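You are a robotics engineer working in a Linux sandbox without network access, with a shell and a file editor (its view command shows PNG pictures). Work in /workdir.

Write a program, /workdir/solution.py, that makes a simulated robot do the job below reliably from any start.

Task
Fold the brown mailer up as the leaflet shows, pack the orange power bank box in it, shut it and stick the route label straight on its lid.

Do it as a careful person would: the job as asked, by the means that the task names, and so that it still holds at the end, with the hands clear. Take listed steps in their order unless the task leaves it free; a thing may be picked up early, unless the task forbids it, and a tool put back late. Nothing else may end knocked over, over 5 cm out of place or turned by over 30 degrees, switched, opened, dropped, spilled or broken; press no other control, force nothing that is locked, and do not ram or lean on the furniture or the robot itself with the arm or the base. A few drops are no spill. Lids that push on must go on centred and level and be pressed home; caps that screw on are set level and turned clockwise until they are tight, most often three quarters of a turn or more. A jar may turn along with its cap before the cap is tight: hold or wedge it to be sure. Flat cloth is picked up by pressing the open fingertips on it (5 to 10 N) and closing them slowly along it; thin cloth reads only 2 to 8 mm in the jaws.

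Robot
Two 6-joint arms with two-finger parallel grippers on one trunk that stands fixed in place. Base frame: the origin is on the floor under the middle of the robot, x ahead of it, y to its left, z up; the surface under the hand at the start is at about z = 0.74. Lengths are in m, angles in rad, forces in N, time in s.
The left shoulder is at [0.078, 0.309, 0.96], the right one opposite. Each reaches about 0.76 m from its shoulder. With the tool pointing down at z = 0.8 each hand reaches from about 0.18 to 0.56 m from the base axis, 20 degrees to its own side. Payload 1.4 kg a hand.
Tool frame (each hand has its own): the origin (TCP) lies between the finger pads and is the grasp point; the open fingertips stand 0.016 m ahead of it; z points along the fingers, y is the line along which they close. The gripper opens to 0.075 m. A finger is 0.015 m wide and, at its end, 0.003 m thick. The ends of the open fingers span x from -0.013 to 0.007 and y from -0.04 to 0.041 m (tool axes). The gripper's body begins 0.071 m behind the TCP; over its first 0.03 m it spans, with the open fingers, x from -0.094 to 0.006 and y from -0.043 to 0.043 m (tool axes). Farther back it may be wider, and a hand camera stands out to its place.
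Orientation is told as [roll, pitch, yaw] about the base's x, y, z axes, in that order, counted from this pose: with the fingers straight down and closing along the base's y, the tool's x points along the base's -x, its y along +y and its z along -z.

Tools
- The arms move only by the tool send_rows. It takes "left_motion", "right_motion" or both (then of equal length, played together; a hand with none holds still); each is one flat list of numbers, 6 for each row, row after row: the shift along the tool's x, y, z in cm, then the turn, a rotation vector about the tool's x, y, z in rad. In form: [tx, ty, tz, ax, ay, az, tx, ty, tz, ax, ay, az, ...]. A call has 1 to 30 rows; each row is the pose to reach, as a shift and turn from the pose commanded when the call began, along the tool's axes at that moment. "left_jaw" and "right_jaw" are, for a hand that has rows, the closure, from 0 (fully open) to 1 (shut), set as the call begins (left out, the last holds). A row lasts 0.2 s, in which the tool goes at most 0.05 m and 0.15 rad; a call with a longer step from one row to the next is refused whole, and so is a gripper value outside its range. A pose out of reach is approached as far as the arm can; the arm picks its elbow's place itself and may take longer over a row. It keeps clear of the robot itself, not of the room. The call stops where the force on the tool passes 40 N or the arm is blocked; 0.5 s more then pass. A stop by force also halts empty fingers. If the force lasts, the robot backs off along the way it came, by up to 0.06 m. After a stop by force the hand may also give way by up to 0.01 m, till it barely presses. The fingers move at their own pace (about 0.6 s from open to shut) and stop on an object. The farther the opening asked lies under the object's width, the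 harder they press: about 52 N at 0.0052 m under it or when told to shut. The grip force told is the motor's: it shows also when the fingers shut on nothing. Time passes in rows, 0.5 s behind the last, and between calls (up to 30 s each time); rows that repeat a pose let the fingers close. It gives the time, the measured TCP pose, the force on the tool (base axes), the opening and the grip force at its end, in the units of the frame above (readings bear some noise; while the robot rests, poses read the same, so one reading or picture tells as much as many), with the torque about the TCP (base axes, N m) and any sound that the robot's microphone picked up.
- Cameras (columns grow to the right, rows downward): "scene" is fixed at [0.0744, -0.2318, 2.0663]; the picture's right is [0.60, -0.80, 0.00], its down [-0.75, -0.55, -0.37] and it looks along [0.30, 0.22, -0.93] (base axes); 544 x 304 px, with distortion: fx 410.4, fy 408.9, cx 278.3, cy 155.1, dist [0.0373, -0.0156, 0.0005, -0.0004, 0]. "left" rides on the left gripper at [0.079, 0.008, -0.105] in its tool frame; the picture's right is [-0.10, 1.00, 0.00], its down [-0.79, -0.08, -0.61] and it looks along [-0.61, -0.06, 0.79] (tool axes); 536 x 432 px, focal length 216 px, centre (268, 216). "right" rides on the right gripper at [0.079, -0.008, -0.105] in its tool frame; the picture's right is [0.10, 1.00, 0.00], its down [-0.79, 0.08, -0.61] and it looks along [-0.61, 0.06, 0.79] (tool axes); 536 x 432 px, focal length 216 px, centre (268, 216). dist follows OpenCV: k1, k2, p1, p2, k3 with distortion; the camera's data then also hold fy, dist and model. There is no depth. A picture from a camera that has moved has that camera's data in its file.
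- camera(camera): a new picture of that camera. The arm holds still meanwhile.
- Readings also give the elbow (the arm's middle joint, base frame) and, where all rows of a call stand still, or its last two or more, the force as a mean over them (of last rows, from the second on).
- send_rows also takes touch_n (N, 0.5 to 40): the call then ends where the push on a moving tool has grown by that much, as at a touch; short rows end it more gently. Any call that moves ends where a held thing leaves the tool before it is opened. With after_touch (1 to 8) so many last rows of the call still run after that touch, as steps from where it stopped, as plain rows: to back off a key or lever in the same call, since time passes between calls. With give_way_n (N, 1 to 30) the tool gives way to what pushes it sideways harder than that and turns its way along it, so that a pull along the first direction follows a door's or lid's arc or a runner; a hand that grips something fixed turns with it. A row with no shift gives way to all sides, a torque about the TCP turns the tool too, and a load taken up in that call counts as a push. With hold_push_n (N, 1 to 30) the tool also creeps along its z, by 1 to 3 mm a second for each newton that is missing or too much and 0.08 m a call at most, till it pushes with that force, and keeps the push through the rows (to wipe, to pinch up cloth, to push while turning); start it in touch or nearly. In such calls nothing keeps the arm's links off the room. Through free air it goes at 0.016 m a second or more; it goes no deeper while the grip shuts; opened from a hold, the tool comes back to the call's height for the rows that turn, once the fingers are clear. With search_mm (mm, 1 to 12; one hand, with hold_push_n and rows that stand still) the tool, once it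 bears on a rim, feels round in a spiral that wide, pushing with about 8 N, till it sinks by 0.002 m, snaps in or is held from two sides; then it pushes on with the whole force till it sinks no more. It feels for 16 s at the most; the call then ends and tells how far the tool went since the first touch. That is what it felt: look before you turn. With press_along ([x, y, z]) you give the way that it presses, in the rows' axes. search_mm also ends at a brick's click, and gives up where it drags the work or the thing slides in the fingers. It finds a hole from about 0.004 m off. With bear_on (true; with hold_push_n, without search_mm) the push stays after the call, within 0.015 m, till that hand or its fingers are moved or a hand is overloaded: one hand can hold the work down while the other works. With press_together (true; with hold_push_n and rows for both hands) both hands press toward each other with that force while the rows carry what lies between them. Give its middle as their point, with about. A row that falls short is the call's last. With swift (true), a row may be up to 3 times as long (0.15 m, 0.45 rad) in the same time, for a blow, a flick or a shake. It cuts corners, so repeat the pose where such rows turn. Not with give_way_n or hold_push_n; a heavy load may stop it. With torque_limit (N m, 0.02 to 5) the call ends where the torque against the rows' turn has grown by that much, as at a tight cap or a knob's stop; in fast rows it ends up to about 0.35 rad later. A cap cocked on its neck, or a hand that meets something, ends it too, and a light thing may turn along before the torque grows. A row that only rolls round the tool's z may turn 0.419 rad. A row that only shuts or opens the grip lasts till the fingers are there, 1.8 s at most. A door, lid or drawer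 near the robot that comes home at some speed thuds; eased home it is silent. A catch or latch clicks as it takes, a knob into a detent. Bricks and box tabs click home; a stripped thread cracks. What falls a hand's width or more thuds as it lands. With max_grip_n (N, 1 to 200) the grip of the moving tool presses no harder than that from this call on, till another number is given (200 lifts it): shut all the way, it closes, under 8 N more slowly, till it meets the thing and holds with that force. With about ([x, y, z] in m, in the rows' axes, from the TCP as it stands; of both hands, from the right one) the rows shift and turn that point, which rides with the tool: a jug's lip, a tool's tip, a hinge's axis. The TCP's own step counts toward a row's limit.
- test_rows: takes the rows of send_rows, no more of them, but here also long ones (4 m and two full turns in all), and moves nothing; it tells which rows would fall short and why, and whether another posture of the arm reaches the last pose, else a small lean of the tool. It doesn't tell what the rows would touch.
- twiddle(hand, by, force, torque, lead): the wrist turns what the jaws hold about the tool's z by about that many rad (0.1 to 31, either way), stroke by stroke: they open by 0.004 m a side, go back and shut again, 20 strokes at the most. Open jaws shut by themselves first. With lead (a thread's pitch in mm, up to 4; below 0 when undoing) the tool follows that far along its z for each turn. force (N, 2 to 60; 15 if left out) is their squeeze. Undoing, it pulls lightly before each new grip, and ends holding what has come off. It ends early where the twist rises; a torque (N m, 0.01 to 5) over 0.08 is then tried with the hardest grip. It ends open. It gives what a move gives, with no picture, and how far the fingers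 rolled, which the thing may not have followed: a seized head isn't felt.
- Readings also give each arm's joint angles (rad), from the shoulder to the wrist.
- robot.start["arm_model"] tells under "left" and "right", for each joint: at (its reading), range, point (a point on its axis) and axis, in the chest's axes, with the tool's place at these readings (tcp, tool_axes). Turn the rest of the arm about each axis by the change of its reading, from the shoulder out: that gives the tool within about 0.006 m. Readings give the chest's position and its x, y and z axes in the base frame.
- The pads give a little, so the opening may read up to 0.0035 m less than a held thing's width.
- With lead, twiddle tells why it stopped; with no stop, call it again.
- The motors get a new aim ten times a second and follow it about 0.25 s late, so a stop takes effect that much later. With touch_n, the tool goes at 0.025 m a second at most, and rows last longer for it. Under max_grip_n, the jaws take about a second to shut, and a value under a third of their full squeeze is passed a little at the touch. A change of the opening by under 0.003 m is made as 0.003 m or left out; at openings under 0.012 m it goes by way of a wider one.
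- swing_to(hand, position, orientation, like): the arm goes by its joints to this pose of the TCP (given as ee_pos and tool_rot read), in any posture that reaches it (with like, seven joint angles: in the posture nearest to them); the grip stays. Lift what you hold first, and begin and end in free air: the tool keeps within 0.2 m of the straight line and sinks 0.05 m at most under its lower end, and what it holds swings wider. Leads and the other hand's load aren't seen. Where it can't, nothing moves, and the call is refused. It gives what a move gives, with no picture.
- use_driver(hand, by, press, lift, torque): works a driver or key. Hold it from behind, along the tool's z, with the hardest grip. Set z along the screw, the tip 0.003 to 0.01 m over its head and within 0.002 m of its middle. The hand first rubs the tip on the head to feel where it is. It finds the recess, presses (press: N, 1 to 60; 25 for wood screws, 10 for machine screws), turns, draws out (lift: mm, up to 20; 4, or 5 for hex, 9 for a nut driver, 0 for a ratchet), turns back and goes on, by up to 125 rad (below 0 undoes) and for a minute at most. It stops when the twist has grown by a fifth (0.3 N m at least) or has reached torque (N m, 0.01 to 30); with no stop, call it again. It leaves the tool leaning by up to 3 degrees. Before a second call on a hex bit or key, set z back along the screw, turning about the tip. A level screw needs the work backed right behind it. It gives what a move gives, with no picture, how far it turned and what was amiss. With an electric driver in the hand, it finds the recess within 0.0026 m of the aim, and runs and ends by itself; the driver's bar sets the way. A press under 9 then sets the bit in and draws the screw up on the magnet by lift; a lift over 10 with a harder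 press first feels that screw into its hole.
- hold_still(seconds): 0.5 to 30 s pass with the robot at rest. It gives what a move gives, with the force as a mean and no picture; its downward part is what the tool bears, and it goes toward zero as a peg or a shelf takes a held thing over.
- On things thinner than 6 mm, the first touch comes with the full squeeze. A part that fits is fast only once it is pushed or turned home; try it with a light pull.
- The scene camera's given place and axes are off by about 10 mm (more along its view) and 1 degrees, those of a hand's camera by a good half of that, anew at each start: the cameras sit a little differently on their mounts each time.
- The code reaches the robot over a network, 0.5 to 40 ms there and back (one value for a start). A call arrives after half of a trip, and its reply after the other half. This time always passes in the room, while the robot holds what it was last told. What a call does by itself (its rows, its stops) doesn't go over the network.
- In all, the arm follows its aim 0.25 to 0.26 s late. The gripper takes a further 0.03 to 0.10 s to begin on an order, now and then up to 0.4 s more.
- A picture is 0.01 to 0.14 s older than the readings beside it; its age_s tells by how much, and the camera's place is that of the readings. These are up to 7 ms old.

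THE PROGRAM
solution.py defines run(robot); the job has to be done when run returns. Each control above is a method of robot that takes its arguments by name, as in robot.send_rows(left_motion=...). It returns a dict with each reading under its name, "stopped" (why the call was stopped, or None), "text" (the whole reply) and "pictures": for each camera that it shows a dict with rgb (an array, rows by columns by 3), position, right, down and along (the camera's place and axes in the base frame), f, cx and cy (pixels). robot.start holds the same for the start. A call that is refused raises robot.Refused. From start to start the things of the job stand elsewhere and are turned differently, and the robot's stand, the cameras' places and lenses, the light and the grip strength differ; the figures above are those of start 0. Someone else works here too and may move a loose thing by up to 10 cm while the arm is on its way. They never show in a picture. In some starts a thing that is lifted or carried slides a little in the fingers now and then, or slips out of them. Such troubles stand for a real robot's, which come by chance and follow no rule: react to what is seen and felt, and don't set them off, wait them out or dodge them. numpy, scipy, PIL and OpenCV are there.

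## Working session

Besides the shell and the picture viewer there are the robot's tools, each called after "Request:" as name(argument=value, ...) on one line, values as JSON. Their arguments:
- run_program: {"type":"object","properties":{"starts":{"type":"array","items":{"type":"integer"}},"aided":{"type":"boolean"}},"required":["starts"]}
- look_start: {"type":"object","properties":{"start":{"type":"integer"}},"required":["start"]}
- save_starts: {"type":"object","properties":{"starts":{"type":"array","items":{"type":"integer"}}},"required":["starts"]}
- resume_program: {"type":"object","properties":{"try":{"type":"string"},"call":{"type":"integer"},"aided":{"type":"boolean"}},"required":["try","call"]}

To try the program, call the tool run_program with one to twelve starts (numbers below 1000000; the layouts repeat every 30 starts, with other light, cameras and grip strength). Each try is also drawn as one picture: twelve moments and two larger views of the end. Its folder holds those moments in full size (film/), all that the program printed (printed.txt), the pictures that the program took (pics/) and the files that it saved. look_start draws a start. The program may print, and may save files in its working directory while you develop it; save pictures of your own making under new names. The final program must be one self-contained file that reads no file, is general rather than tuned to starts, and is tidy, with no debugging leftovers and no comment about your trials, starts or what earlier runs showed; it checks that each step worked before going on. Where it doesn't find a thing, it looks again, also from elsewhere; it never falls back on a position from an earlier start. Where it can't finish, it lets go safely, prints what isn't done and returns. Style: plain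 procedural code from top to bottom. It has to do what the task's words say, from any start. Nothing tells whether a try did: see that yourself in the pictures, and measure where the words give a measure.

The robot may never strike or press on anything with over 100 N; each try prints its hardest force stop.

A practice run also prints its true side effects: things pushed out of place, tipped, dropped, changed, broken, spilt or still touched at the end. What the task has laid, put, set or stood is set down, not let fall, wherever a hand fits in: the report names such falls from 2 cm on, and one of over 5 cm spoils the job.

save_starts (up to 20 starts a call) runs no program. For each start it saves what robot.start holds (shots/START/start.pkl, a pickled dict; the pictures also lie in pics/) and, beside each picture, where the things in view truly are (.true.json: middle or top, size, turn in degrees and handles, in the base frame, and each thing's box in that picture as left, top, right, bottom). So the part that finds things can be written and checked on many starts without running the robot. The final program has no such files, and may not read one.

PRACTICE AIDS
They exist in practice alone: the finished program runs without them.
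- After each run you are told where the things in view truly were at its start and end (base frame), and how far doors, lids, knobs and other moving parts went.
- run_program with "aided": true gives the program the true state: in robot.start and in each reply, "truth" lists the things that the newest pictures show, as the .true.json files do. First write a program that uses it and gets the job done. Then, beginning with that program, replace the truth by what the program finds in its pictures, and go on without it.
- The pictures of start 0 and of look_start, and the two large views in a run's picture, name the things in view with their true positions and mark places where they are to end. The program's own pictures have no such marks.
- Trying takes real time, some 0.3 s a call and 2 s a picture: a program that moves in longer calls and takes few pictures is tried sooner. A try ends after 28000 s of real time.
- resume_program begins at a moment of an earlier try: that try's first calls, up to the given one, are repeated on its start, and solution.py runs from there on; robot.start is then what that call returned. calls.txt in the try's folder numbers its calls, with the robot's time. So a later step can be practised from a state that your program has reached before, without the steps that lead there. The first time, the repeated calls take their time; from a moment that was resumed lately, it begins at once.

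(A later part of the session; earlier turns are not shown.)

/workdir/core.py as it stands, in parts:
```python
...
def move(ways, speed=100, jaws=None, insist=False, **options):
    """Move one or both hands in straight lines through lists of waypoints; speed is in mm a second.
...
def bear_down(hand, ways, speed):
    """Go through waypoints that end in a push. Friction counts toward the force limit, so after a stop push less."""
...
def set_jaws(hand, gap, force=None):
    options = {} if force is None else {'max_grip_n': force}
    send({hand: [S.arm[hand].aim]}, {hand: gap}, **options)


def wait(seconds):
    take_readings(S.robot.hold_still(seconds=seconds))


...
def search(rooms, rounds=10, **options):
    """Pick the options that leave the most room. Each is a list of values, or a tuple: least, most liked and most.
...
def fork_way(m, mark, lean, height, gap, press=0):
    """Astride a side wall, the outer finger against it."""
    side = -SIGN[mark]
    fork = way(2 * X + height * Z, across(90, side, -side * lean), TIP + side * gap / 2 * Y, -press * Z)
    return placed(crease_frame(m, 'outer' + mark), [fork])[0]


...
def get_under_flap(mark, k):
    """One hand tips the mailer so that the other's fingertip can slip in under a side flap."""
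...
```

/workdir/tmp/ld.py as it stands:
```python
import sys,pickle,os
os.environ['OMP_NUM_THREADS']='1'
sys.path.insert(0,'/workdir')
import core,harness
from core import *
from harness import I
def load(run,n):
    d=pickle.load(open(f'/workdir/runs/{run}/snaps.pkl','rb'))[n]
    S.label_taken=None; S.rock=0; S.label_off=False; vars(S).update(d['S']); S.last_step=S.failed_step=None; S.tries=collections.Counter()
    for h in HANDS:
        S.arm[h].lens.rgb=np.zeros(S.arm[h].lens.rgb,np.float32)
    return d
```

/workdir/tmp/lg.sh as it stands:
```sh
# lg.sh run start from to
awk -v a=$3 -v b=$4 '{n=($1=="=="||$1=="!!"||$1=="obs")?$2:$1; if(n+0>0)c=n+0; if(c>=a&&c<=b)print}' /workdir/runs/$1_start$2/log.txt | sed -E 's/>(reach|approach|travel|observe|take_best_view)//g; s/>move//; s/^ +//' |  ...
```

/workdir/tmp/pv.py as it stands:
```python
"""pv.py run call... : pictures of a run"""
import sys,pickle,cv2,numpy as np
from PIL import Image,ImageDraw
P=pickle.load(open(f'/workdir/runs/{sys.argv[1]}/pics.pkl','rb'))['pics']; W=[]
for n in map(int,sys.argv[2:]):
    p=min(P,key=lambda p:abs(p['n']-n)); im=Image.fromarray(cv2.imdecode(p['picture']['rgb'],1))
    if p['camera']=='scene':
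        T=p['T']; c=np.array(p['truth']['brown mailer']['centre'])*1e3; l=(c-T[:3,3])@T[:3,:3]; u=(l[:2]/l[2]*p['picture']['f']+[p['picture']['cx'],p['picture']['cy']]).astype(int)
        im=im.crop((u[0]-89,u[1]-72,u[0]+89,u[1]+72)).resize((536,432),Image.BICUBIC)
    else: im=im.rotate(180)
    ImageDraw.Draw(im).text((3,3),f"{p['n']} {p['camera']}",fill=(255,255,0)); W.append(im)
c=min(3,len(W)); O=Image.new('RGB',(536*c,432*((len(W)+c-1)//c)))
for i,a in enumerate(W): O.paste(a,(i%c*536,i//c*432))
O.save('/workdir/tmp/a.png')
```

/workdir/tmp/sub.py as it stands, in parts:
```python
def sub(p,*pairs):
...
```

```bash
cd /workdir && bash tmp/lg.sh 099 128 499 633 170 | grep -v "take_stock\|with_both"
```

```text
obs 499 slr err(-1,0,0) fe+92/99
== 499 roll_side + at (425,225,-92) t=866 cpu=83
plan 16 rise=54 lean_out=-20 lean=35
500 fold_sides:2804>roll_side>get_under_flap r(235,1,35)e(-1,-4,-2)g0/0 
501 fold_sides:2804>roll_side>get_under_flap r(226,2,6)e(-0,-1,-0)g0/0 
502 fold_sides:2804>roll_side>get_under_flap l(-88,-2,24)e(3,6,-1)g9/33 box(-7,5,1) tilt7
503 fold_sides:2804>roll_side>get_under_flap r(197,-3,4)e(-0,-4,-1)g0/0 box(4,-1,-1) tilt8
504 fold_sides:2804>roll_side>get_under_flap l(-85,-1,25)e(-3,1,1)g9/32 ou+=10 to+=5 in+=4 box(2,-7,-0)
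obs 507 slr err(-1,-0,1) fe+92/99 to+5/0
508 fold_sides:2804>roll_side r(121,-4,91)e(-6,-0,-1)g0/0 ou+=67 to+=7 in+=6
509 fold_sides:2804>roll_side r(102,-3,62)e(-5,-0,-2)g40/0 ou+=88 to+=4 in+=3
510 fold_sides:2804>roll_side r(68,7,50)e(7,4,5)g40/1 ou+=90 to+=99 in+=15 to-=84 box(-3,-0,-0)
511 fold_sides:2804>roll_side r(75,4,28)e(3,2,-2)g32/1 in+=53
512 fold_sides:2804>roll_side>drive r(73,3,21)e(2,4,1)g32/0 fe+=90 be+=90 ou+=89 in+=56
513 fold_sides:2804>roll_side>drive r(74,3,18)e(3,3,-1)g32/0 
514 fold_sides:2804>roll_side>wait 
515 fold_sides:2804>roll_side r(83,3,18)e(2,2,-3)g14/6 to+=73 in+=100
516 fold_sides:2804>roll_side>wait 
517 fold_sides:2804>roll_side>seat_tab r(83,4,19)e(3,3,-3)g14/5 
518 fold_sides:2804>roll_side>seat_tab>set_jaws r(84,3,18)e(2,3,-3)g14/4 
519 fold_sides:2804>roll_side>seat_tab>wait 
520 fold_sides:2804>roll_side>seat_tab r(82,3,17)e(2,5,2)g15/7 L3:11 
521 fold_sides:2804>roll_side>seat_tab>wait 
522 fold_sides:2804>roll_side>seat_tab r(76,6,18)e(5,11,4)g14/5 L3:16 to+=71 in+=104 stopped in row 2 (right hand): the force on the tool passed its limit at 40 N (the re
!! 522 roll_side went wrong: stopped in row 2 (right hand): the force on the tool passed its limit at 40 N (the readings are from after the stop); the commanded pose is n
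obs 533 slr err(-1,-0,0) fe+88/99?
obs 539 sl err(-1,-0,0) fe+88/99 in+60/63
== 539 roll_side + at (417,227,-92) t=930 cpu=88
540 fold_sides:2804>roll_side>hold>seize_side l(-84,-1,81)e(0,-1,1)g36/0 
obs 542 sl err(-1,-0,0) fe+88/99
543 fold_sides:2804>roll_side>hold>seize_side l(-85,-5,22)e(-4,-0,-2)g36/0 
544 fold_sides:2804>roll_side>hold>seize_side>grasp>set_jaws l(-86,-2,23)e(-1,0,-1)g9/34 
545 fold_sides:2804>roll_side>hold>seize_side>grasp>wait 
546 fold_sides:2804>roll_side>hold l(-86,-1,24)e(0,0,0)g9/35 
plan 24 rise=40 lean_out=-1 lean=40
547 fold_sides:2804>roll_side_roll r(153,-35,60)e(-1,-1,-2)g34/0 
obs 550 slr err(-2,-1,1) fe+88/99 to+57/52 in+60/65
551 fold_sides:2804>roll_side r(147,-20,74)e(-0,-1,-3)g40/0 
obs 554 slr err(-3,-0,-0) fe+88/99 to+57/52 in+60/66
555 fold_sides:2804>roll_side r(113,-1,52)e(-0,-1,-0)g40/0 
556 fold_sides:2804>roll_side r(100,-0,64)e(0,0,1)g40/0 ou+=64
557 fold_sides:2804>roll_side r(72,-0,36)e(0,-3,-9)g40/0 ou+=86 to+=68 in+=72
558 fold_sides:2804>roll_side r(76,-6,16)e(-6,-2,-13)g32/0 ou+=88 to+=77 in+=83
559 fold_sides:2804>roll_side>drive r(74,-5,14)e(-4,-1,-5)g32/0 
560 fold_sides:2804>roll_side>drive r(76,-3,13)e(-3,-2,-7)g32/1 
561 fold_sides:2804>roll_side>wait 
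562 fold_sides:2804>roll_side r(83,-0,25)e(1,0,5)g14/4 to+=73 in+=100 box(-2,2,1)
563 fold_sides:2804>roll_side>wait 
564 fold_sides:2804>roll_side>seat_tab r(83,-0,24)e(1,1,2)g14/3 
565 fold_sides:2804>roll_side>seat_tab>set_jaws r(83,-1,24)e(1,1,2)g14/3 
566 fold_sides:2804>roll_side>seat_tab>wait 
567 fold_sides:2804>roll_side>seat_tab r(80,-2,21)e(-0,4,5)g15/8 L1:10 
568 fold_sides:2804>roll_side>seat_tab>wait 
569 fold_sides:2804>roll_side>seat_tab r(77,2,20)e(4,7,6)g14/4 L3:14 fr=88 in+=103 stopped in row 2 (right hand): the arm was blocked; the commanded pose is now the measu
!! 569 roll_side went wrong: stopped in row 2 (right hand): the arm was blocked; the commanded pose is now the measured one
obs 580 slr err(1,-0,1) fe+89/99? be+89/85? to+71/60 in+103/49
obs 587 sl err(-0,-1,1) fe+89/99? be+89/82? to+71/12 in+103/66
== 587 roll_side + at (416,227,-91) t=1012 cpu=94
588 fold_sides:2804>roll_side>hold>seize_side l(-86,-1,80)e(1,1,0)g36/0 
obs 590 sl err(-0,-1,1) fe+89/99? be+89/82? ou+89/96 to+71/14 in+103/66
591 fold_sides:2804>roll_side>hold>seize_side l(-85,-5,22)e(-4,1,-2)g36/0 
592 fold_sides:2804>roll_side>hold>seize_side>grasp>set_jaws l(-85,-3,23)e(-1,0,-1)g9/32 
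593 fold_sides:2804>roll_side>hold>seize_side>grasp>wait 
594 fold_sides:2804>roll_side>hold l(-85,-1,24)e(1,0,0)g9/32 
plan 16 rise=40 lean_out=1 lean=33
595 fold_sides:2804>roll_side_roll r(154,-38,59)e(-2,-2,-3)g34/0 ou+=52 to+=55 in+=61
obs 598 slr err(-2,-0,-0) fe+89/99 be+89/82
599 fold_sides:2804>roll_side r(146,-18,75)e(-1,0,-2)g40/0 
obs 602 slr err(-3,0,-0) fe+89/99 be+89/83
603 fold_sides:2804>roll_side r(112,-0,53)e(0,-0,0)g40/0 
604 fold_sides:2804>roll_side r(99,-1,63)e(-1,1,-1)g40/0 ou+=64
605 fold_sides:2804>roll_side r(72,-1,34)e(-1,-3,-11)g40/1 ou+=86 to+=67 in+=73
606 fold_sides:2804>roll_side r(76,-4,17)e(-4,-2,-13)g32/0 ou+=88 to+=76 in+=83
607 fold_sides:2804>roll_side>drive r(75,-5,12)e(-5,-2,-8)g32/0 
608 fold_sides:2804>roll_side>drive r(76,-5,7)e(-5,-2,-12)g32/0 
609 fold_sides:2804>roll_side>wait 
610 fold_sides:2804>roll_side r(83,-2,21)e(-1,-2,0)g13/3 to+=71 in+=104
611 fold_sides:2804>roll_side>wait 
612 fold_sides:2804>roll_side>seat_tab r(83,-2,18)e(-1,-1,-3)g13/3 
613 fold_sides:2804>roll_side>seat_tab>set_jaws r(83,-2,18)e(-1,-1,-3)g13/4 
614 fold_sides:2804>roll_side>seat_tab>wait 
615 fold_sides:2804>roll_side>seat_tab r(82,-6,9)e(-5,1,-6)g14/4 in+=106
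616 fold_sides:2804>roll_side>seat_tab>wait 
617 fold_sides:2804>roll_side>seat_tab r(81,-5,12)e(-4,2,-3)g13/4 L1:13 
618 fold_sides:2804>roll_side>seat_tab>wait 
619 fold_sides:2804>roll_side>seat_tab r(83,-5,7)e(-3,-0,-9)g13/3 
620 fold_sides:2804>roll_side>seat_tab>set_jaws r(86,-6,6)e(-5,-2,-9)g16/0 ou+=90 in+=109
621 fold_sides:2804>roll_side>seat_tab r(83,-2,20)e(-1,0,-1)g16/0 
622 fold_sides:2804>roll_side>seat_tab>set_jaws r(85,-2,23)e(-1,-1,2)g8/44 
623 fold_sides:2804>roll_side>seat_tab>wait 
624 fold_sides:2804>roll_side>seat_tab r(83,-5,10)e(-5,0,-5)g10/6 L1:10 to+=83 in+=98 heard: click
625 fold_sides:2804>roll_side>seat_tab>wait 
626 fold_sides:2804>roll_side>seat_tab r(86,-5,7)e(-5,-2,-8)g9/5 
627 fold_sides:2804>roll_side>seat_tab>set_jaws r(85,-5,7)e(-5,-1,-8)g15/0 
628 fold_sides:2804>roll_side>let_go r(82,-2,12)e(-1,2,-3)g16/0 
629 fold_sides:2804>roll_side>let_go>set_jaws r(82,-1,16)e(0,2,1)g26/0 
630 fold_sides:2804>roll_side>let_go r(82,-35,72)e(2,2,2)g26/0 
obs 633 slr err(-1,-1,0) to-86/82
== 633 carry_by_side (425,130,-82) at (417,229,-91) t=1078 cpu=106
```

```bash
cd /workdir && python - <<'E'
import re,glob
for f in sorted(glob.glob('runs/09[3-9]_start*/log.txt')):
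    cur=None
    for l in open(f):
        if l.startswith('=='):
            if cur and len(cur)>1: print(*cur)
            cur=[f[5:-8],l.split()[3]] if 'roll_side' in l else None
        elif cur:
            m=re.search(r'\(([-\d,]+)\)e\(([-\d,]+)\)g(\d+/\d+)',l)
            if 'seat_tab' in l and m: cur.append(('S' if 'set_jaws' in l else '')+m[3]+('z'+m[1].split(',')[2] if 'set_jaws' not in l else ''))
            if 'click' in l: cur.append('CLICK')
            if 'stopped in' in l and not l.startswith('!!'): cur.append('STOP' + ('u' if 'under' in l else ''))
E
```

```text
093_start12 - 14/1z23 S9/5 10/8z16 10/6z12 9/6z11 S15/0 15/0z24 S9/47 10/6z16 10/6z7 9/5z8 S15/0 15/0z24 S9/47 10/7z17 10/6z7 CLICK 9/5z7 S15/0
093_start12 + 14/4z16 S14/4 15/5z16 15/7z13 15/5z6 S15/5 14/3z8 S14/4 14/4z8 14/4z10 14/3z5 S14/3 14/2z8 S9/27 9/26z14 9/26z14 9/26z9 S15/0
093_start20 - 14/5z21 STOP 3/26z36 13/4z20 S13/4 14/7z16 14/6z14
093_start20 -
093_start20 -
093_start20 -
093_start20 -
093_start20 -
093_start20 -
093_start20 -
093_start20 -
093_start20 -
093_start20 -
093_start21 -
093_start21 - 14/6z20 S14/6 15/7z19 12/16z9 STOP
093_start21 - 15/0z57 S0/0 0/0z48 0/0z45 0/0z46 S14/0 14/0z47 S0/3 0/3z20 STOP
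093_start21 - 14/0z54 S0/14 0/14z46 0/14z41 0/14z38 S15/0 14/0z43 S0/9 0/9z30 0/9z25 0/8z25 S15/0 15/0z27 S0/0 0/0z23 0/0z20 0/0z20 S15/0
093_start21 -
093_start21 -
093_start21 -
093_start21 -
093_start21 -
093_start21 -
093_start9 - 15/4z21 S15/4 15/6z19 15/6z19
093_start9 -
093_start9 -
093_start9 -
093_start9 -
093_start9 -
093_start9 -
093_start9 -
093_start9 -
093_start9 -
093_start9 -
097_start21 - 13/4z19 STOP 3/26z39 13/4z19 S13/4 13/6z16 13/4z7 13/4z6 S16/0 16/0z21 S9/6 10/8z18 CLICK 9/6z15 S15/0
097_start21 + STOP STOP 14/0z19 S9/20 9/19z23 9/21z22 CLICK 9/20z16 S15/0
097_start38 - 15/2z17 S9/14 10/6z13 CLICK 9/6z8 S15/0
097_start38 +
097_start38 + 13/0z22 S0/24 0/24z13 0/24z13 0/24z10 S15/0 15/1z16 S0/8 0/8z13 0/8z13 0/9z8 S15/0 15/0z21 S0/10 0/10z12 0/10z13 0/10z9 S15/0
097_start38 + 13/0z25 S0/0 0/0z12 0/0z11 0/0z8 S15/0 15/0z24 S0/9 0/9z12 0/8z13 0/8z11 S15/0 15/0z19 S0/10 0/10z10 0/10z11 0/10z8 S15/0
097_start38 + 13/0z22 S0/0 0/0z9 0/0z9 0/0z5 S16/0 16/0z20 S0/1 0/1z9 0/2z16 STOP
097_start38 + 14/0z17 S0/20 0/21z10 0/20z10 0/20z10 S15/0 15/0z19 S0/10 0/10z9 0/10z10 0/10z6 S15/0 15/0z19 S0/10 0/10z9 0/10z11 0/10z6 S15/0
097_start38 + 14/0z24 S0/22 0/23z10 0/22z11 0/22z5 S15/0 15/0z24 S3/7 3/3z9 3/3z16 STOP
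097_start38 + 14/0z18 S0/40 0/40z9 0/41z11 0/40z7 S15/0 15/0z20 S3/8 3/8z27 3/3z11 3/3z6 S14/0 14/0z23 S2/22 2/21z27 2/22z35 STOP
097_start38 + 14/0z26 S0/22 0/22z9 0/22z9 0/22z6 S15/0 15/0z22 S3/8 2/2z11 STOP 9/34z24 1/52z9 1/52z11 1/52z6 S15/0 15/0z20 S3/7 3/5z9 3/5z14 STOP
097_start38 + STOPu
097_start38 + STOPu
097_start38 + 13/0z22 S0/0 0/0z9 0/1z9 0/1z6 S15/0 15/0z23 S2/29 2/29z28 2/29z28 2/29z22 S15/0 15/0z28 S2/30 2/29z32 2/29z41 STOP
097_start38 + 14/0z25 S3/8 3/7z24 3/3z11 3/2z5 S16/0
097_start39 - 15/5z19 S15/5 15/7z18 13/8z6 12/6z7 S15/0 15/0z22 S9/9 9/33z21 9/34z19 9/34z20 S15/0 15/0z20 S9/19 CLICK 9/19z21 S15/0
097_start39 + 14/5z18 STOP 9/34z22 14/5z18 S14/4 14/6z18 14/8z14 14/5z7 S14/4 13/4z6 S13/4 13/3z10 13/3z10 9/32z7 S15/0 15/0z22 S9/7 10/9z25 CLICK 9/6z18 S15/0
097_start45 - 15/4z21 S15/3 15/6z17 16/9z11 15/7z11 S15/4 15/3z12 S8/44 9/8z11 10/8z6 CLICK 9/7z6 S15/0
097_start45 + 15/3z12 S15/4 15/5z12 15/6z7 15/6z5 S15/5 14/3z9 S9/18 9/18z11 9/18z10 9/19z8 S15/0 15/0z21 S9/6 10/8z19 CLICK 9/7z13 S15/0
097_start5 - 15/6z21 S15/6 12/4z10 12/4z9 12/4z3 S15/1 15/0z23 S9/45 9/6z13 CLICK 9/4z8 S15/0
097_start5 + 14/4z14 STOP 9/33z22 13/4z16 S13/4 14/6z13 14/5z12 14/4z6 S13/4 13/3z7 S13/4 9/7z8 9/7z6 9/6z6 S15/0 15/0z20 S9/5 CLICK 9/4z22 S16/0
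097_start50 - STOP 14/6z18 STOP 3/26z36 14/5z19 S14/5 14/7z17 9/28z6 9/32z4 S15/0 15/0z23 S9/18 9/18z25 CLICK 9/18z22 S15/0
097_start50 + 14/3z16 S9/15 10/6z7 CLICK 9/6z6 S15/0
098_start60 - 14/0z20 STOP 3/27z34 14/0z21 S9/43 10/6z13 CLICK 10/6z10 S15/0
098_start60 + 14/5z19 STOP 9/33z23 14/5z20 S14/5 14/7z16 14/7z14 14/6z10 S14/5 14/5z12 S14/5 13/4z12 13/4z8 13/4z7 S13/4 16/0z26 S9/6 10/8z23 CLICK 10/6z15 S15/0
098_start63 - 15/6z21 S15/6 12/7z15 12/6z15 12/6z12 S15/0 15/0z22 S9/14 9/6z14 CLICK 9/6z12 S15/0
098_start63 + 14/5z14 STOP 9/22z22 14/5z16 S14/4 14/7z12 14/4z9 14/4z6 S14/3 15/3z13 S9/21 9/21z23 9/22z23 9/21z18 S15/0 15/0z22 S9/6 CLICK 9/7z24 S15/1
098_start71 - 15/7z19 S15/6 16/8z17 12/16z10 STOP 3/26z35 12/4z6 12/3z5 S15/0 15/0z19 S8/42 10/6z7 CLICK 10/5z5 S16/0
098_start71 + 14/4z17 STOP 9/33z23 14/4z18 S14/4 14/7z15 14/5z9 14/5z6 S14/4 14/4z8 S14/3 10/4z8 9/4z8 10/5z5 S16/0 16/1z16 S9/28 9/28z21 9/28z20 CLICK 9/30z16 S15/0
098_start74 - 14/1z19 S9/26 9/26z21 9/25z21 9/26z17 S15/0 15/0z20 S9/7 10/8z19 9/8z8 CLICK 9/7z5 S15/0
098_start74 + STOP 13/2z10 S9/28 9/29z12 9/29z14 9/28z10 S15/0 15/0z17 S9/18 CLICK 9/18z18 S15/0
098_start83 - 13/4z18 STOP 3/26z38 13/4z18 S13/3 13/6z16 13/5z7 13/5z4 S16/0 16/0z22 S9/19 9/19z26 9/20z23 CLICK 9/20z21 S15/0
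098_start83 + STOPu
098_start83 + 14/0z22 STOP 9/34z23 14/0z22 S9/18 9/18z24 9/18z24 CLICK 9/18z19 S15/0
099_start121 - 14/3z20 STOP 3/27z36 14/2z19 S9/24 9/24z19 9/24z19 CLICK 9/24z18 S15/0
099_start121 + 14/4z16 STOP 9/34z21 14/4z16 S14/3 9/34z7 9/35z8 9/35z7 S15/0 15/1z19 S9/18 CLICK 9/18z21 S15/0
099_start123 - 14/3z16 S9/27 9/27z21 9/26z19 CLICK 9/26z17 S15/0
099_start123 + 15/7z19 S15/6 15/7z19 12/9z8 12/7z6 S15/0 15/0z22 S9/5 10/7z17 CLICK 10/5z7 S16/0
099_start124 - 13/4z17 STOP 3/27z36 13/4z17 S13/4 14/8z16 14/6z11 13/4z5 S13/4 16/0z23 S9/18 9/18z29 9/20z27 CLICK 9/19z21 S15/0
099_start124 + STOP 13/3z14 S13/3 13/4z10 13/3z8 13/4z4 S16/0 16/0z21 S9/4 10/6z10 CLICK 9/5z4 S15/0
099_start126 - 14/3z18 STOP 3/27z36 14/3z19 S9/31 9/31z19 9/31z18 9/31z18 S15/0 15/0z21 S9/19 9/18z24 CLICK 9/18z23 S15/0
099_start126 + 15/6z19 S15/6 15/8z13 14/5z10 14/4z6 S14/5 14/4z8 S14/3 9/23z11 9/24z12 9/24z8 S15/0 15/0z18 S9/6 CLICK 10/7z20 S16/0
099_start128 - 14/6z18 S14/5 15/8z17 10/26z8 STOP 3/26z37 10/25z6 10/24z3 S14/0 14/0z19 S9/20 CLICK 9/19z22 S15/0
099_start128 + STOPu
099_start128 + STOPu
099_start128 + 14/5z19 S14/4 15/7z17 14/5z18 STOP
099_start128 + 14/3z24 S14/3 15/8z21 14/4z20 STOP
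099_start128 + 13/3z18 S13/4 14/4z9 13/4z12 13/3z7 S16/0 16/0z20 S8/44 10/6z10 CLICK 9/5z7 S15/0
099_start133 - 13/4z19 STOP 3/28z38 13/4z19 S13/3 14/6z15 14/5z7 13/3z7 S13/3 16/1z24 S8/47 10/7z19 CLICK 9/6z16 S15/0
099_start133 + 14/7z22 S14/6 15/8z20 12/22z7 9/33z6 S15/0 15/0z26 S10/7 10/6z9 CLICK 10/4z7 S15/0
099_start136 - 14/4z17 STOP 3/24z36 14/4z19 S14/4 14/6z16 14/8z10 14/5z8 S14/5 13/1z17 S9/8 10/8z19 CLICK 9/8z17 S15/0
099_start136 +
099_start136 + 14/5z18 STOP 9/26z24 14/5z20 S14/5 14/7z19 14/5z16 STOP
099_start136 + 14/3z23 S8/49 10/8z13 CLICK 9/6z7 S15/0
099_start137 - 14/4z18 S14/4 15/6z15 15/6z13 15/6z9 S14/5 14/3z9 S9/23 9/22z14 9/23z13 9/22z9 S15/0 15/0z18 S9/8 9/10z23 CLICK 9/8z17 S15/0
099_start137 + 15/6z19 S15/6 15/6z18 16/9z14 15/5z10 S15/5 15/4z12 S15/5 15/6z11 15/5z8 15/5z6 S14/4 14/1z11 S9/29 9/28z20 9/27z19 9/28z18 S15/0
099_start137 + CLICK
```

```bash
cd /workdir && python - <<'E'
import re,glob
rows=[]
for f in sorted(glob.glob('runs/09[3-9]_start*/log.txt')):
    L=open(f).read().split('\n')
    for i,l in enumerate(L):
        if l.startswith('==') and 'roll_side' in l:
            blk=[]
            for k in L[i+1:]:
                if k.startswith('=='): break
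                blk.append(k)
            pl=[k for k in blk if 'plan' in k]; g=[re.sub('.*get_under_flap(>settle)? ','',k)[:75] for k in blk if 'get_under_flap' in k]
            j=[n for n,k in enumerate(g) if k[0]==('r' if l.split()[3]=='-' else 'l')]
            if j: rows.append((l.split()[3],f[5:-8],' '.join(re.findall(r'=(-?\d+)',pl[-1])),' | '.join(re.sub(r'g\d+/\d+|box\S+','',x) for x in g[j[0]:j[0]+2])))
for r in sorted(rows): print(*r)
E
```

```text
(no output)
```

```bash
cd /workdir && python - <<'E'
import re,glob
rows=[]
for f in sorted(glob.glob('runs/09[7-9]_start*/log.txt')):
    L=open(f).read().split('\n')
    for i,l in enumerate(L):
        if l.startswith('==') and 'roll_side' in l:
            blk=[]
            for k in L[i+1:]:
                if k.startswith('=='): break
                blk.append(k)
            pl=[k for k in blk if 'plan' in k]; g=[re.sub(r'.*get_under_flap\S* ','',k)[:75] for k in blk if 'get_under_flap' in k]
            j=[n for n,k in enumerate(g) if k[:1]==('r' if l.split()[3]=='-' else 'l')]
            if j: rows.append((l.split()[3],f[5:-8].replace('_start','s'),' '.join(re.findall(r'=(-?\d+)',pl[-1])),' | '.join(re.sub(r'g\d+/\d+|box\S+','',x) for x in g[j[0]:j[0]+2])))
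for r in sorted(rows): print(*r)
E
```

```text
+ 097s21 40 0 35 l(-88,-2,24)e(1,6,-1)  tilt8 | r(193,-5,3)e(0,-0,-0)  tilt9
+ 097s38 44 -13 32 l(-88,0,22)e(-2,3,-2)  tilt8 | r(192,7,8)e(4,1,4) tilt8
+ 097s38 46 -10 36 l(-89,-0,23)e(-3,2,-1)  tilt8 | r(193,8,3)e(3,-0,-0) tilt8
+ 097s38 46 -9 35 l(-89,0,26)e(1,3,1)  tilt8 | r(192,3,7)e(2,-0,3) tilt8
+ 097s38 47 -13 28 l(-88,1,24)e(-1,1,-0)  tilt7 | r(189,7,4)e(1,-0,1)  tilt8
+ 097s38 48 -14 35 l(-88,-1,23)e(-2,1,-2)  tilt8 | r(192,6,5)e(2,0,1) tilt8
+ 097s38 48 9 40 l(-88,-2,25)e(-2,2,1)  tilt7 | r(195,-1,2)e(0,-4,-1) tilt8
+ 097s38 49 -2 36 l(-89,-0,23)e(-3,1,-2)  tilt8 | r(194,3,2)e(-2,-3,-1) tilt8
+ 097s38 50 0 35 l(-88,-0,23)e(-1,4,-1)  tilt8 | r(196,-3,4)e(-1,-3,0) tilt8
+ 097s38 50 1 35 l(-89,-1,25)e(-2,1,0) tilt7 | r(195,4,1)e(-1,-4,-3) tilt8
+ 097s38 50 3 40 l(-89,-1,26)e(-1,2,1) tilt8 | r(195,5,2)e(1,-3,-1)  tilt8
+ 097s38 57 35 35 l(-88,-2,24)e(-0,4,-1)  tilt7 | r(230,-1,4)e(-16,-35,0) L3:24  tilt8 stopped in row 4 (righ
+ 097s38 57 35 35 l(-88,-2,24)e(0,0,-0)  tilt8 | r(228,2,4)e(-12,-34,1) L3:25 tilt8 stopped in row 4 (right hand): the f
+ 097s39 48 -0 35 l(-87,-3,22)e(-0,4,-2)  tilt7 | r(194,-0,2)e(1,-2,-1)  tilt8
+ 097s45 40 0 35 l(-88,-4,27)e(2,5,2)  tilt7 | r(194,-4,4)e(-1,-1,1)  tilt8
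+ 097s5 40 -1 38 l(-88,-1,21)e(-7,4,-4)  tilt8 | r(193,4,4)e(-1,-1,1)  tilt9
+ 097s50 40 13 34 l(-89,-3,24)e(2,4,-0)  tilt7 | r(193,-6,2)e(-1,-1,-1) tilt8
+ 098s60 40 -0 40 l(-88,-3,23)e(-1,5,-1)  tilt8 | r(194,-1,3)e(-1,-1,-1)  tilt8
+ 098s63 40 -0 40 l(-88,-3,21)e(-3,6,-3)  tilt7 | r(193,1,6)e(-0,0,2)  tilt8
+ 098s71 40 -0 36 l(-88,-2,24)e(1,5,-1)  tilt7 | r(193,-1,5)e(0,-0,1)  tilt8
+ 098s74 40 35 38 l(-88,-1,24)e(0,3,-0)  tilt8 | r(190,2,9)e(1,0,3)  tilt8
+ 098s83 52 -20 35 l(-88,-2,22)e(-0,3,-2)  tilt8 | r(192,-3,4)e(-2,-1,-1)  tilt8
+ 098s83 59 35 35 l(-89,-3,23)e(4,4,-2)  tilt7 | r(218,-10,4)e(-4,-27,-2) L3:14  tilt8 stopped in row 5 (rig
+ 099s121 40 0 35 l(-88,-3,26)e(2,3,1)  tilt7 | r(191,0,6)e(1,-1,3)  tilt8
+ 099s123 40 3 40 l(-88,-3,25)e(4,6,0)  tilt7 | r(194,-5,4)e(1,-1,0)  tilt8
+ 099s124 40 3 37 l(-89,-0,26)e(2,5,1)  tilt8 | r(192,-9,3)e(-2,-1,-1)  tilt8
+ 099s126 40 0 35 l(-88,-6,23)e(-1,4,-2)  tilt7 | r(192,-1,6)e(2,-1,3)  tilt8
+ 099s128 54 -20 35 l(-88,-2,24)e(3,6,-1)  tilt7 | r(197,-3,4)e(-0,-4,-1)  tilt8
+ 099s128 58 35 40 l(-88,-4,24)e(3,4,-0)  tilt7 | r(216,-4,4)e(-2,-25,-2) L3:17  tilt8 stopped in row 4 (righ
+ 099s128 59 35 38 l(-89,-2,25)e(5,5,0)  tilt7 | r(209,-2,3)e(2,-18,-2)  tilt8 stopped in row 5 (right hand)
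+ 099s133 40 -6 39 l(-88,-2,25)e(4,9,1)  tilt8 | r(199,-7,2)e(-2,-3,-1)  tilt8
+ 099s136 40 -0 36 l(-89,-0,24)e(-1,1,-0) tilt8 | r(190,2,4)e(-0,1,1) tilt8
+ 099s136 40 0 35 l(-89,-1,23)e(0,5,-1)  tilt7 | r(191,-2,6)e(-1,1,2)  tilt8
+ 099s137 40 -0 40 l(-89,-3,22)e(-3,5,-3)  tilt8 | r(192,2,5)e(0,0,1)  tilt8
+ 099s137 40 -1 40 l(-89,-4,21)e(-4,1,-3) tilt9 | r(191,2,5)e(-0,-1,1) tilt9
- 097s21 40 0 36 r(46,-60,65)e(-5,-5,-3) fr=63 ba=91  tilt14 | l(-207,-1,3)e(1,4,-1) ou-=2  tilt14
- 097s38 40 0 35 r(49,-58,67)e(-3,-2,-1) fr=61 ba=90  tilt16 | l(-205,6,1)e(1,6,-3) ou-=3  tilt14
- 097s39 40 0 35 r(46,-58,66)e(-4,-5,-3) fr=61 ba=90  tilt16 | l(-205,-2,2)e(-3,3,-1) ou-=2  tilt16
- 097s45 40 -0 34 r(49,-57,65)e(-5,-4,-3) fr=63 ba=90  tilt15 | l(-206,1,3)e(0,5,-1) be+=-40 ou-=3  tilt14
- 097s5 40 -0 28 r(46,-58,64)e(-5,-4,-4) fr=64  tilt14 | l(-210,-1,0)e(1,7,-3) ou-=2  tilt12
- 097s50 40 0 28 r(50,-59,66)e(-3,-1,-3) fr=63  tilt14 | l(-209,0,2)e(5,7,-1) ou-=2  tilt13
- 098s60 40 0 35 r(54,-57,65)e(-4,-3,-3) fr=62 ba=91  tilt16 | l(-204,1,1)e(2,6,-2) ou-=2  tilt15
- 098s63 40 -0 40 r(52,-59,65)e(-6,-4,-3) fr=62  tilt16 | l(-200,2,2)e(0,3,-2) ba=91 ou-=2  tilt16
- 098s71 40 0 35 r(49,-57,64)e(-4,-6,-4) fr=62 ba=90  tilt16 | l(-205,-0,1)e(-1,4,-2) ou-=2  tilt16
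- 098s74 40 8 32 r(50,-60,65)e(-3,-1,-4) fr=65 be+=-42  tilt12 | l(-206,-4,2)e(2,7,-2) ou-=3  tilt12
- 098s83 40 0 35 r(48,-60,66)e(-6,-4,-3) fr=61 ba=90  tilt16 | l(-207,1,1)e(2,7,-2) ou-=3  tilt14
- 099s121 40 -0 35 r(49,-59,66)e(-5,-5,-3) fr=62  tilt15 | l(-203,8,5)e(3,4,2) ba=91 ou-=3  tilt15
- 099s123 40 -5 40 r(48,-57,65)e(-5,-4,-3) fr=63 ba=91  tilt15 | l(-204,-1,1)e(-0,4,-3) ou-=2  tilt15
- 099s124 40 2 39 r(48,-56,66)e(-4,-3,-2) fr=62 ba=90  tilt16 | l(-205,1,0)e(-1,6,-4) ou-=2  tilt16
- 099s126 40 -1 36 r(48,-58,65)e(-5,-4,-3) fr=62 ba=90  tilt16 | l(-204,7,2)e(2,4,-2) ou-=3  tilt16
- 099s128 40 -1 29 r(48,-58,65)e(-4,-5,-4) fr=62 ba=91  tilt15 | l(-208,1,1)e(1,7,-3) ou-=2  tilt14
- 099s133 40 -0 37 r(49,-58,67)e(-2,-5,-2) fr=62  tilt15 | l(-202,-3,2)e(-2,3,-1) ba=91 ou-=2  tilt15
- 099s136 41 2 33 r(50,-59,64)e(-6,-4,-4) fr=62 ba=91 be+=-44  tilt16 | l(-204,2,2)e(0,5,-1) ou-=3  tilt15
- 099s137 40 -0 40 r(49,-59,64)e(-7,-3,-4) fr=62 ba=90  tilt15 | l(-209,4,0)e(2,6,-3) fr=64 ou-=3  tilt12
```

```bash
cd /workdir && python tmp/pv.py 099_start128 424 425 476; cd tmp; cp a.png b.png; python rt.py 099_start128 425; cp b.png a.png
```

```text
sl {'front ear+': (55, 96, 90), 'back ear+': (55, 93, 92)} count 377 share 0.91 cover [25062, 88609] true [25056, 88595] misfit [0. 0.]
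sl {'front ear+': (20, -2, 90), 'back ear+': (20, 93, 92)} count 397 share 0.91 cover [25062, 88609] true [25056, 88617] misfit [0. 0.]
sl {'front ear+': (90, 97, 90), 'back ear+': (90, 93, 92)} count 378 share 0.91 cover [25062, 88610] true [25056, 88595] misfit [0. 0.]
```

View /workdir/tmp/a.png

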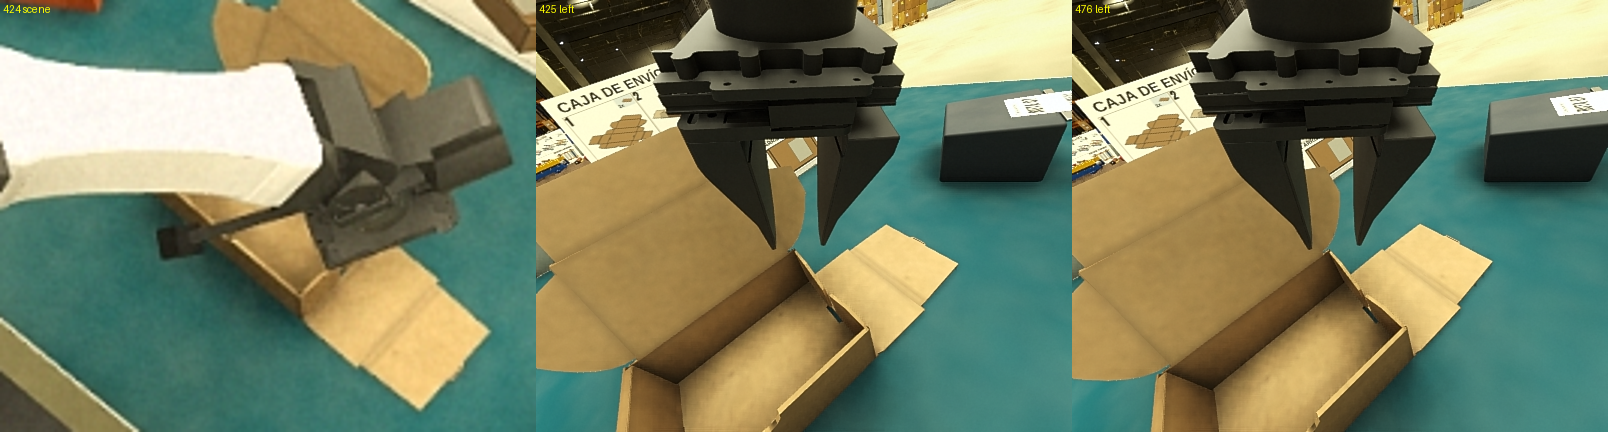

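```bash
cd /workdir && PYTHONPATH=tmp python - <<'E'
from sub import sub
sub('j_',("low = 4 * np.abs(sin(lean_out)) * Z","low = (4 * np.abs(sin(lean_out)) + 8 * (mark == '+')) * Z"),
("""    wait(1)
    if S.arm[hand].gap < 4.5:
""","""    wait(1)
    if S.arm[hand].gap > 11.5:
        set_jaws(hand, 0, 13)
        wait(1)
    if S.arm[hand].gap < 4.5:
"""),
("            move({hand: [fork_way(S.mailer, mark, lean, height, 10, press)]}, 20)\n","            bear_down(hand, [fork_way(S.mailer, mark, lean, height, 10, press)], 20)\n"),
("    for _ in range(3):\n        if not S.clicks:","    for _ in range(4):\n        if not S.clicks:"),
("if S.last_step == roll_side and folds['outer' + mark] < 40:","if S.last_step == roll_side and S.unsure and folds['outer' + mark] < 40:"))
E
cat src/h_carry.py
```

```text
# ---------------------------------------------------------------- taking hold of the mailer

WALL = 59.7
GRIPS = dict(along=[-28, 28], side=[1, -1])     # beside the front wall's notch, with the camera to either end


def ray(degrees):
    return cos(degrees) * X + sin(degrees) * Z


def across(degrees, side, lean):
    """In a crease's frame: the fingers close across the crease and point at it from an angle, leaning along it."""
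    return pointing(sin(lean) * Y - cos(lean) * ray(degrees), side * Y)


def headroom(depth, side, lean, **_):
    """The room that the leaning palm and camera have over the edge of a card that reaches `depth` past the fingertips."""
    return np.ravel(np.minimum(87 * cos(lean) - 94 * sin(side * lean), 96 * cos(lean) + 79 * sin(side * lean))) - depth + 6


def front_way(m, along, side, lean, angle=90, height=36, press=0):
    """Gripping the front wall, with the wall at an angle."""
    grip = way(along * Y + height * ray(angle), across(angle, side, lean), push=-press * Z)
    return placed(crease_frame(m, 'front'), [grip])[0]


def anchor_way(m, along, side, lean, tilt, gap, behind, height=1.5, press=0, pull=0, toward_outer=0):
    """Astride the front crease, with the inner fingertip on the base, `behind` the crease."""
    R, thickness = across(90 + tilt, side, lean), 1.25 * (1 + np.sign(tilt))
    shift = side * toward_outer * gap * Y
    p = along * Y - (behind + thickness) * X + height * Z + rotated(R, shift)
    tip = TIP - side * (gap / 2 + thickness) * Y + shift
    return placed(crease_frame(m, 'front'), [way(p, R, tip, -pull * X - press * Z)])[0]


def landing_ways(m, k, tilt, press):
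    return [anchor_way(m, **k, tilt=tilt, gap=OPEN, behind=11.8, height=height, press=force, toward_outer=share)
            for height, force, share in ((35 + 0.6 * m.folds['front'], 0, 0), (9, 0, 0), (-3, 0, 0), (1.5, press, 0.2 * (tilt < 0)))]


def land(hand, k, tilt, press):
    """Set the open fingers down astride the front wall, the inner one pinning the base."""
    ways = approach(hand, lambda m: landing_ways(m, k, tilt, press), OPEN)
    S.unsure = {'front': 40}
    move({hand: ways[:2]}, 60)
    settle(hand)
    move({hand: ways[2:]}, 30)


def gather(hand, k):
    """Grip the front wall where it stands low: the outer finger closes under it step by step and stands it up."""
    land(hand, k, 0, 12)
    for gap, behind in ((WALL + 1, 9), (WALL - 5, 7), (WALL - 12, 5), (WALL - 22, 4), (18, 4)):
        move({hand: [anchor_way(S.mailer, **k, tilt=0, gap=gap + 1, behind=behind, press=12, pull=3)]})
        set_jaws(hand, gap, 200)
        if S.arm[hand].squeeze > 24:
            raise Failed('the front wall jams between the fingers')
    move({hand: [front_way(S.mailer, **k, height=3)]}, 40)
    grasp(hand, 25, 1, 6)
    S.mailer = folded(S.mailer, {'front': 90})


def seize_ways(m, along, side, lean):
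    angle = max(m.folds['front'], 66)
    grip = way(along * Y + 36 * ray(m.folds['front']), across(angle, side, lean))
    return placed(crease_frame(m, 'front'), [shifted(grip, 42 * ray(angle)), grip])


def seize(hand, k):
    """Grip the front wall where it stands high."""
    ways = approach(hand, lambda m: seize_ways(rocked(m, S.rock), **k), 45)
    S.unsure = {'front': 80}
    move({hand: ways}, 60)
    grasp(hand, 25, 1, 6)


def side_way(m, mark, lean=35, height=24, press=0):
    """Gripping a side wall that is rolled in."""
    grip = way(SIGN[mark] * 84.8 * X + height * Z, pointing(sin(lean) * Y - cos(lean) * Z, -Y), push=-press * Z)
    return placed(m.box, [grip])[0]


def seize_side(hand, mark):
    move({hand: approach(hand, lambda m: [side_way(m, mark, height=80), side_way(m, mark)], 36)}, 60)
    grasp(hand, 25, 4, 14)


# ---------------------------------------------------------------- moving the mailer

def table_room(m, boxes):
    """How far the mailer, at some poses, keeps from the things and the robot, and its base from the table's edges."""
    free = (GRID[..., 0] > 125).astype(np.uint8)
    for T, half in obstacles():
        corners = apply(T, np.array(list(itertools.product((-1, 1), repeat=3))) * half)
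        cv2.fillConvexPoly(free, cv2.convexHull(((corners - GRID[0, 0])[:, 1::-1] / 4).round().astype(np.int32)), 0)
    distance = 4 * (cv2.distanceTransform(free, cv2.DIST_L2, 5) - cv2.distanceTransform(1 - free, cv2.DIST_L2, 5))
    points = edge_places(moved(m, np.eye(4)))[::5]
    cells = np.clip((apply(boxes, points) - GRID[0, 0])[..., :2] / 4, 0, np.array(free.shape) - 1).round().astype(int)
    return np.minimum(distance[cells[..., 0], cells[..., 1]].min(-1), within_table(boxes[..., :3, 3]) - 35)


def station(m, liked, planners):
    """A place for the mailer at which all of some plans leave room: where it is, or else near a liked place.

    The first dozen places that are tried lie well apart; the others lie next to the best so far.
    """
    offsets = np.array(list(itertools.product(range(-80, 121, 20), range(-80, 201, 20), range(-30, 31, 10))))
    boxes = on_table(*(liked + offsets).T)
    spare = table_room(m, boxes)
    cost = np.linalg.norm(offsets / [50, 70, 25], axis=1) + np.exp((25 - spare) / 10)
    staying = 0 if S.failed_step else 13 if S.last_step in (carry_by_front, carry_by_side) else 4
    box = m.box if abs(wrap(yaw_of(m.box) - liked[2])) < 38 else boxes[cost.argmin()]
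    best, most = box, -1e3

    def apart(T):
        return np.linalg.norm(np.c_[boxes[:, :2, 3] - T[:2, 3], 2.2 * wrap(liked[2] + offsets[:, 2] - yaw_of(T))], axis=1)

    for trial in range(32):
        bonus = staying * (box is m.box)
        room = table_room(m, box) + bonus
        for planner in list(planners):
            if room > most:
                room = min(room, planner(moved(m, box)).room + bonus)
                planners = [planner] + [other for other in planners if other is not planner]
        if room > most:
            best, most = box, room
        if most > max(13 - 1.2 * trial, 9):
            break
        cost += 2.5 * np.exp(-(apart(box) / 45) ** 2) + 1e3 * (apart(box) < 9)
        box = boxes[(cost + (trial > 10) * apart(best) / 3).argmin()]
    return best


def carry_leg(m, goal, grips):
    """Plan the mailer's way over the table; give the grip to begin with and the poses to take it through, or None.

    Each grip is a hand, how much it is shunned, and a waypoint each for taking hold and for carrying. The way may change grips.
    """
    xs, ys = (m.box[i, 3] + np.arange(-700, 701, 25) for i in range(2))
    xs, ys = xs[(xs > min(240, m.box[0, 3]) - 30) & (xs < 690)], ys[(ys > -260) & (ys < 450)]
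    places = np.stack(np.meshgrid(xs, ys, yaw_of(m.box) + np.arange(0, 360, 12), indexing='ij'), -1)
    boxes = on_table(*np.moveaxis(places, -1, 0))
    spare = table_room(m, boxes)
    spare[[0, -1]] = spare[:, [0, -1]] = -1e3
    usable = spare > min(-10, table_room(m, m.box) - 10)
    taking, toll = np.full((2, len(grips) + 1) + spare.shape, np.inf)
    for i, (hand, shunned, *ways) in enumerate(grips):
        for costs, w in zip((taking, toll), ways):
            T = boxes[usable] @ (inverse(m.box) @ pose_of(w))
            q = posture(hand, T)
            told = FOOT[hand] @ inverse(S.arm[hand].foot) @ T
            body = apply(told, [(0, 0, -20), (-60, 0, -80), (60, 0, -105), (-44, 0, -170)]), np.full(4, 45)
            room = np.minimum.reduce([150 * joint_margin(q), 50 * np.nan_to_num(q[:, 2] - 0.55), gap_to_trunk(body) - 12])
            costs[i][usable] = np.where(room > 0, 1 + shunned + 6 * np.exp(-room / 8) + np.exp((25 - spare[usable]) / 8), np.inf)
    index, taking = np.arange(toll.size, dtype=np.int32).reshape(toll.shape), np.maximum(taking, toll)
    steps, held = list(itertools.product((-1, 0, 1), repeat=3)), np.isfinite(toll)
    valid, hub = np.isfinite(taking), np.broadcast_to(index[-1], toll.shape)
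    first = np.concatenate([index[held]] * len(steps) + [index[valid], hub[valid]])
    second = np.concatenate([np.roll(index, step, (1, 2, 3))[held] for step in steps] + [hub[valid], index[valid]])
    costs = np.concatenate([toll[held] * np.linalg.norm(step) for step in steps] + [taking[valid] * 15] * 2)
    begin, end = (np.linalg.norm(np.c_[places[..., :2].reshape(-1, 2) - T[:2, 3], 2 * wrap(
        places[..., 2].ravel() - yaw_of(T))], axis=1) for T in (m.box, goal))
    total, before = dijkstra(csr_matrix((costs, (first, second)), (toll.size,) * 2), indices=index[-1].flat[begin.argmin()],
                             return_predecessors=True)
    route = [index[-1].flat[(total[index[-1].ravel()] + 3 * end ** 1.5).argmin()]]
    while before[route[0]] >= 0:
        route.insert(0, before[route[0]])
    layers, cells = np.divmod(route, spare.size)
    if len(route) < 3:
        here = taking.reshape(len(toll), -1)[:, cells[0]]
        return (here.argmin(), m.box[None]) if np.isfinite(here.min()) else None
    count = (layers[1:] != layers[1]).argmax()
    path = places.reshape(-1, 3)[cells[1:count + 1]]
    if count == len(route) - 2 and end[cells[-1]] < 45:
        path = np.vstack([path[:max(1, count - 1)], [*goal[:2, 3], yaw_of(goal)]])
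    path[:, 2] = np.unwrap(path[:, 2], period=360)
    path[1:-1] = (path[:-2] + path[1:-1] + path[2:]) / 3
    return layers[1], on_table(*path.T)


def carry(hand, grip, boxes, press=1):
    """Slide the mailer, a little lifted where it is gripped, through some poses."""
    local = placed(inverse(S.mailer.box), [grip])
    ways = [placed(pose(4 * Z) @ box, local)[0] for box in boxes]
    make_room(hand, ways)
    S.mailer = moved(S.mailer, boxes[-1])
    move({hand: ways + [way(ways[-1].p - 4 * Z, ways[-1].R, push=-press * Z)]}, 110)


def carry_by_front(goal):
    """Carry the mailer by its front wall, as far toward a goal as one grip will do."""
    low = S.mailer.folds['front'] < 58
    leans = (-18, -9, 0, 12) if low else (-28, -14, 0, 14, 26)      # as far as the palm and the camera have headroom
    choices = [(hand, dict(along=along, side=side, lean=side * lean)) for hand in HANDS
               for along, side, lean in itertools.product(*GRIPS.values(), leans)]
    whims = np.random.default_rng(S.failures).random(len(choices)) * min(S.failures, 1)
    grips = [(hand, abs(k['lean']) / 50 + whim, (landing_ways(S.mailer, k, 0, 0) if low else seize_ways(S.mailer, **k))[0],
              front_way(S.mailer, **k, height=3 if low else 36)) for (hand, k), whim in zip(choices, whims)]
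    leg = carry_leg(S.mailer, goal, grips)
    if leg is None:
        return shove_blank()
    (hand, k), boxes = choices[leg[0]], leg[1]
    (gather if low else seize)(hand, k)
    rest = max(S.mailer.folds['front'] * (not low), 48)
    carry(hand, front_way(S.mailer, **k, height=3 if low else 36), boxes)
    if low:
        wait(max(1, 7 - len(boxes) / 3))
        set_jaws(hand, OPEN, 200)
        S.arm[hand].busy = False
        aside = shifted(way_now(hand), 14 * crease_frame(S.mailer, 'front')[:3, 0] + 2 * Z)
        move({hand: [aside, shifted(aside, 70 * Z)]}, 80)
    else:
        let_go(hand, 45)
    observe({'front': (rest, 8)}, 12, [hand])


def shove_ways(m, edge, distance, rise, bearing, roll):
    """A shut fingertip on the table pushes one of the flat blank's edges; also gives where that leaves the blank."""
    point, inward = (part[np.ravel(edge)].reshape(np.shape(edge)[:-1] + (3,)) for part in (EDGE_POINTS * [1, 1, 0], -EDGE_NORMALS))
    R = pointing(cos(rise) * (cos(bearing) * X + sin(bearing) * Y) - sin(rise) * Z, -X, roll)
    ways = placed(m.box, [way(point + ahead * inward + height * Z, np.eye(3), push=-press * Z) for ahead, height, press in
                          ((-14, 40, 0), (-14, 0, 0), (-14, 0, 3), (distance + 9, 0, 3), (distance - 6, 0, 1), (distance - 6, 40, 0))])
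    centre = np.array([0, 55, 0])
    lever = np.cross(point - centre, inward)[..., 2:]
    slide = distance / (1 + (lever / 125) ** 2)
    R_slid = spin(Z, (slide * lever / 125 ** 2)[..., 0])
    return [way(w.p, R, push=w.push) for w in ways], m.box @ pose(centre + slide * inward - R_slid @ centre, R_slid)


def shove_blank():
    """Push the flat blank to where its front wall can be pinched."""
    beside = np.round(EDGE_POINTS[:, None, :2] + EDGE_NORMALS[:, None, :2] * np.array([[3], [12], [26]]) + 279.5).astype(int)
    free = (cv2.dilate(PLAN, np.ones((3, 3)))[tuple(np.clip(beside, 0, 559).T[::-1])] < 0).all(0)
    edges = np.flatnonzero(free & (edge_places(S.mailer)[:, 2] < TABLE + 5))

    def plan(hand, pincher):
        def rooms(along, side, lean, **k):
            ways, box = shove_ways(S.mailer, **k)
            after = np.min(np.broadcast_arrays(*pinch_rooms(moved(S.mailer, box), pincher, along=along, side=side, lean=lean)), 0)
            hopeless = np.linalg.norm(apply(box, CREASE['front'])[:, :2] - [380, 50], axis=1) * (after < -100)
            return [3 * ease(hand, ways, 0, blocks_of(S.mailer)), 3 * within_table(ways[0].p), 3 * table_room(S.mailer, box), after - 8 - hopeless / 5]
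        return search(rooms, 20, edge=list(edges), distance=(15, 40, 100), rise=(55, 85, 90), bearing=(-70, 0, 70),
                      roll=(-120, 0, 120), **GRIPS, lean=(-25, 0, 25))

    hand, best = max(((hand, plan(hand, pincher)) for hand in HANDS for pincher in HANDS), key=lambda choice: choice[1].merit)
    k = {name: value for name, value in best.options.items() if name not in ('along', 'side', 'lean')}
    move({hand: approach(hand, lambda m: shove_ways(m, **k)[0], 0)}, 50)
    S.mailer = moved(S.mailer, shove_ways(S.mailer, **k)[1])
    observe(shift=20)
```

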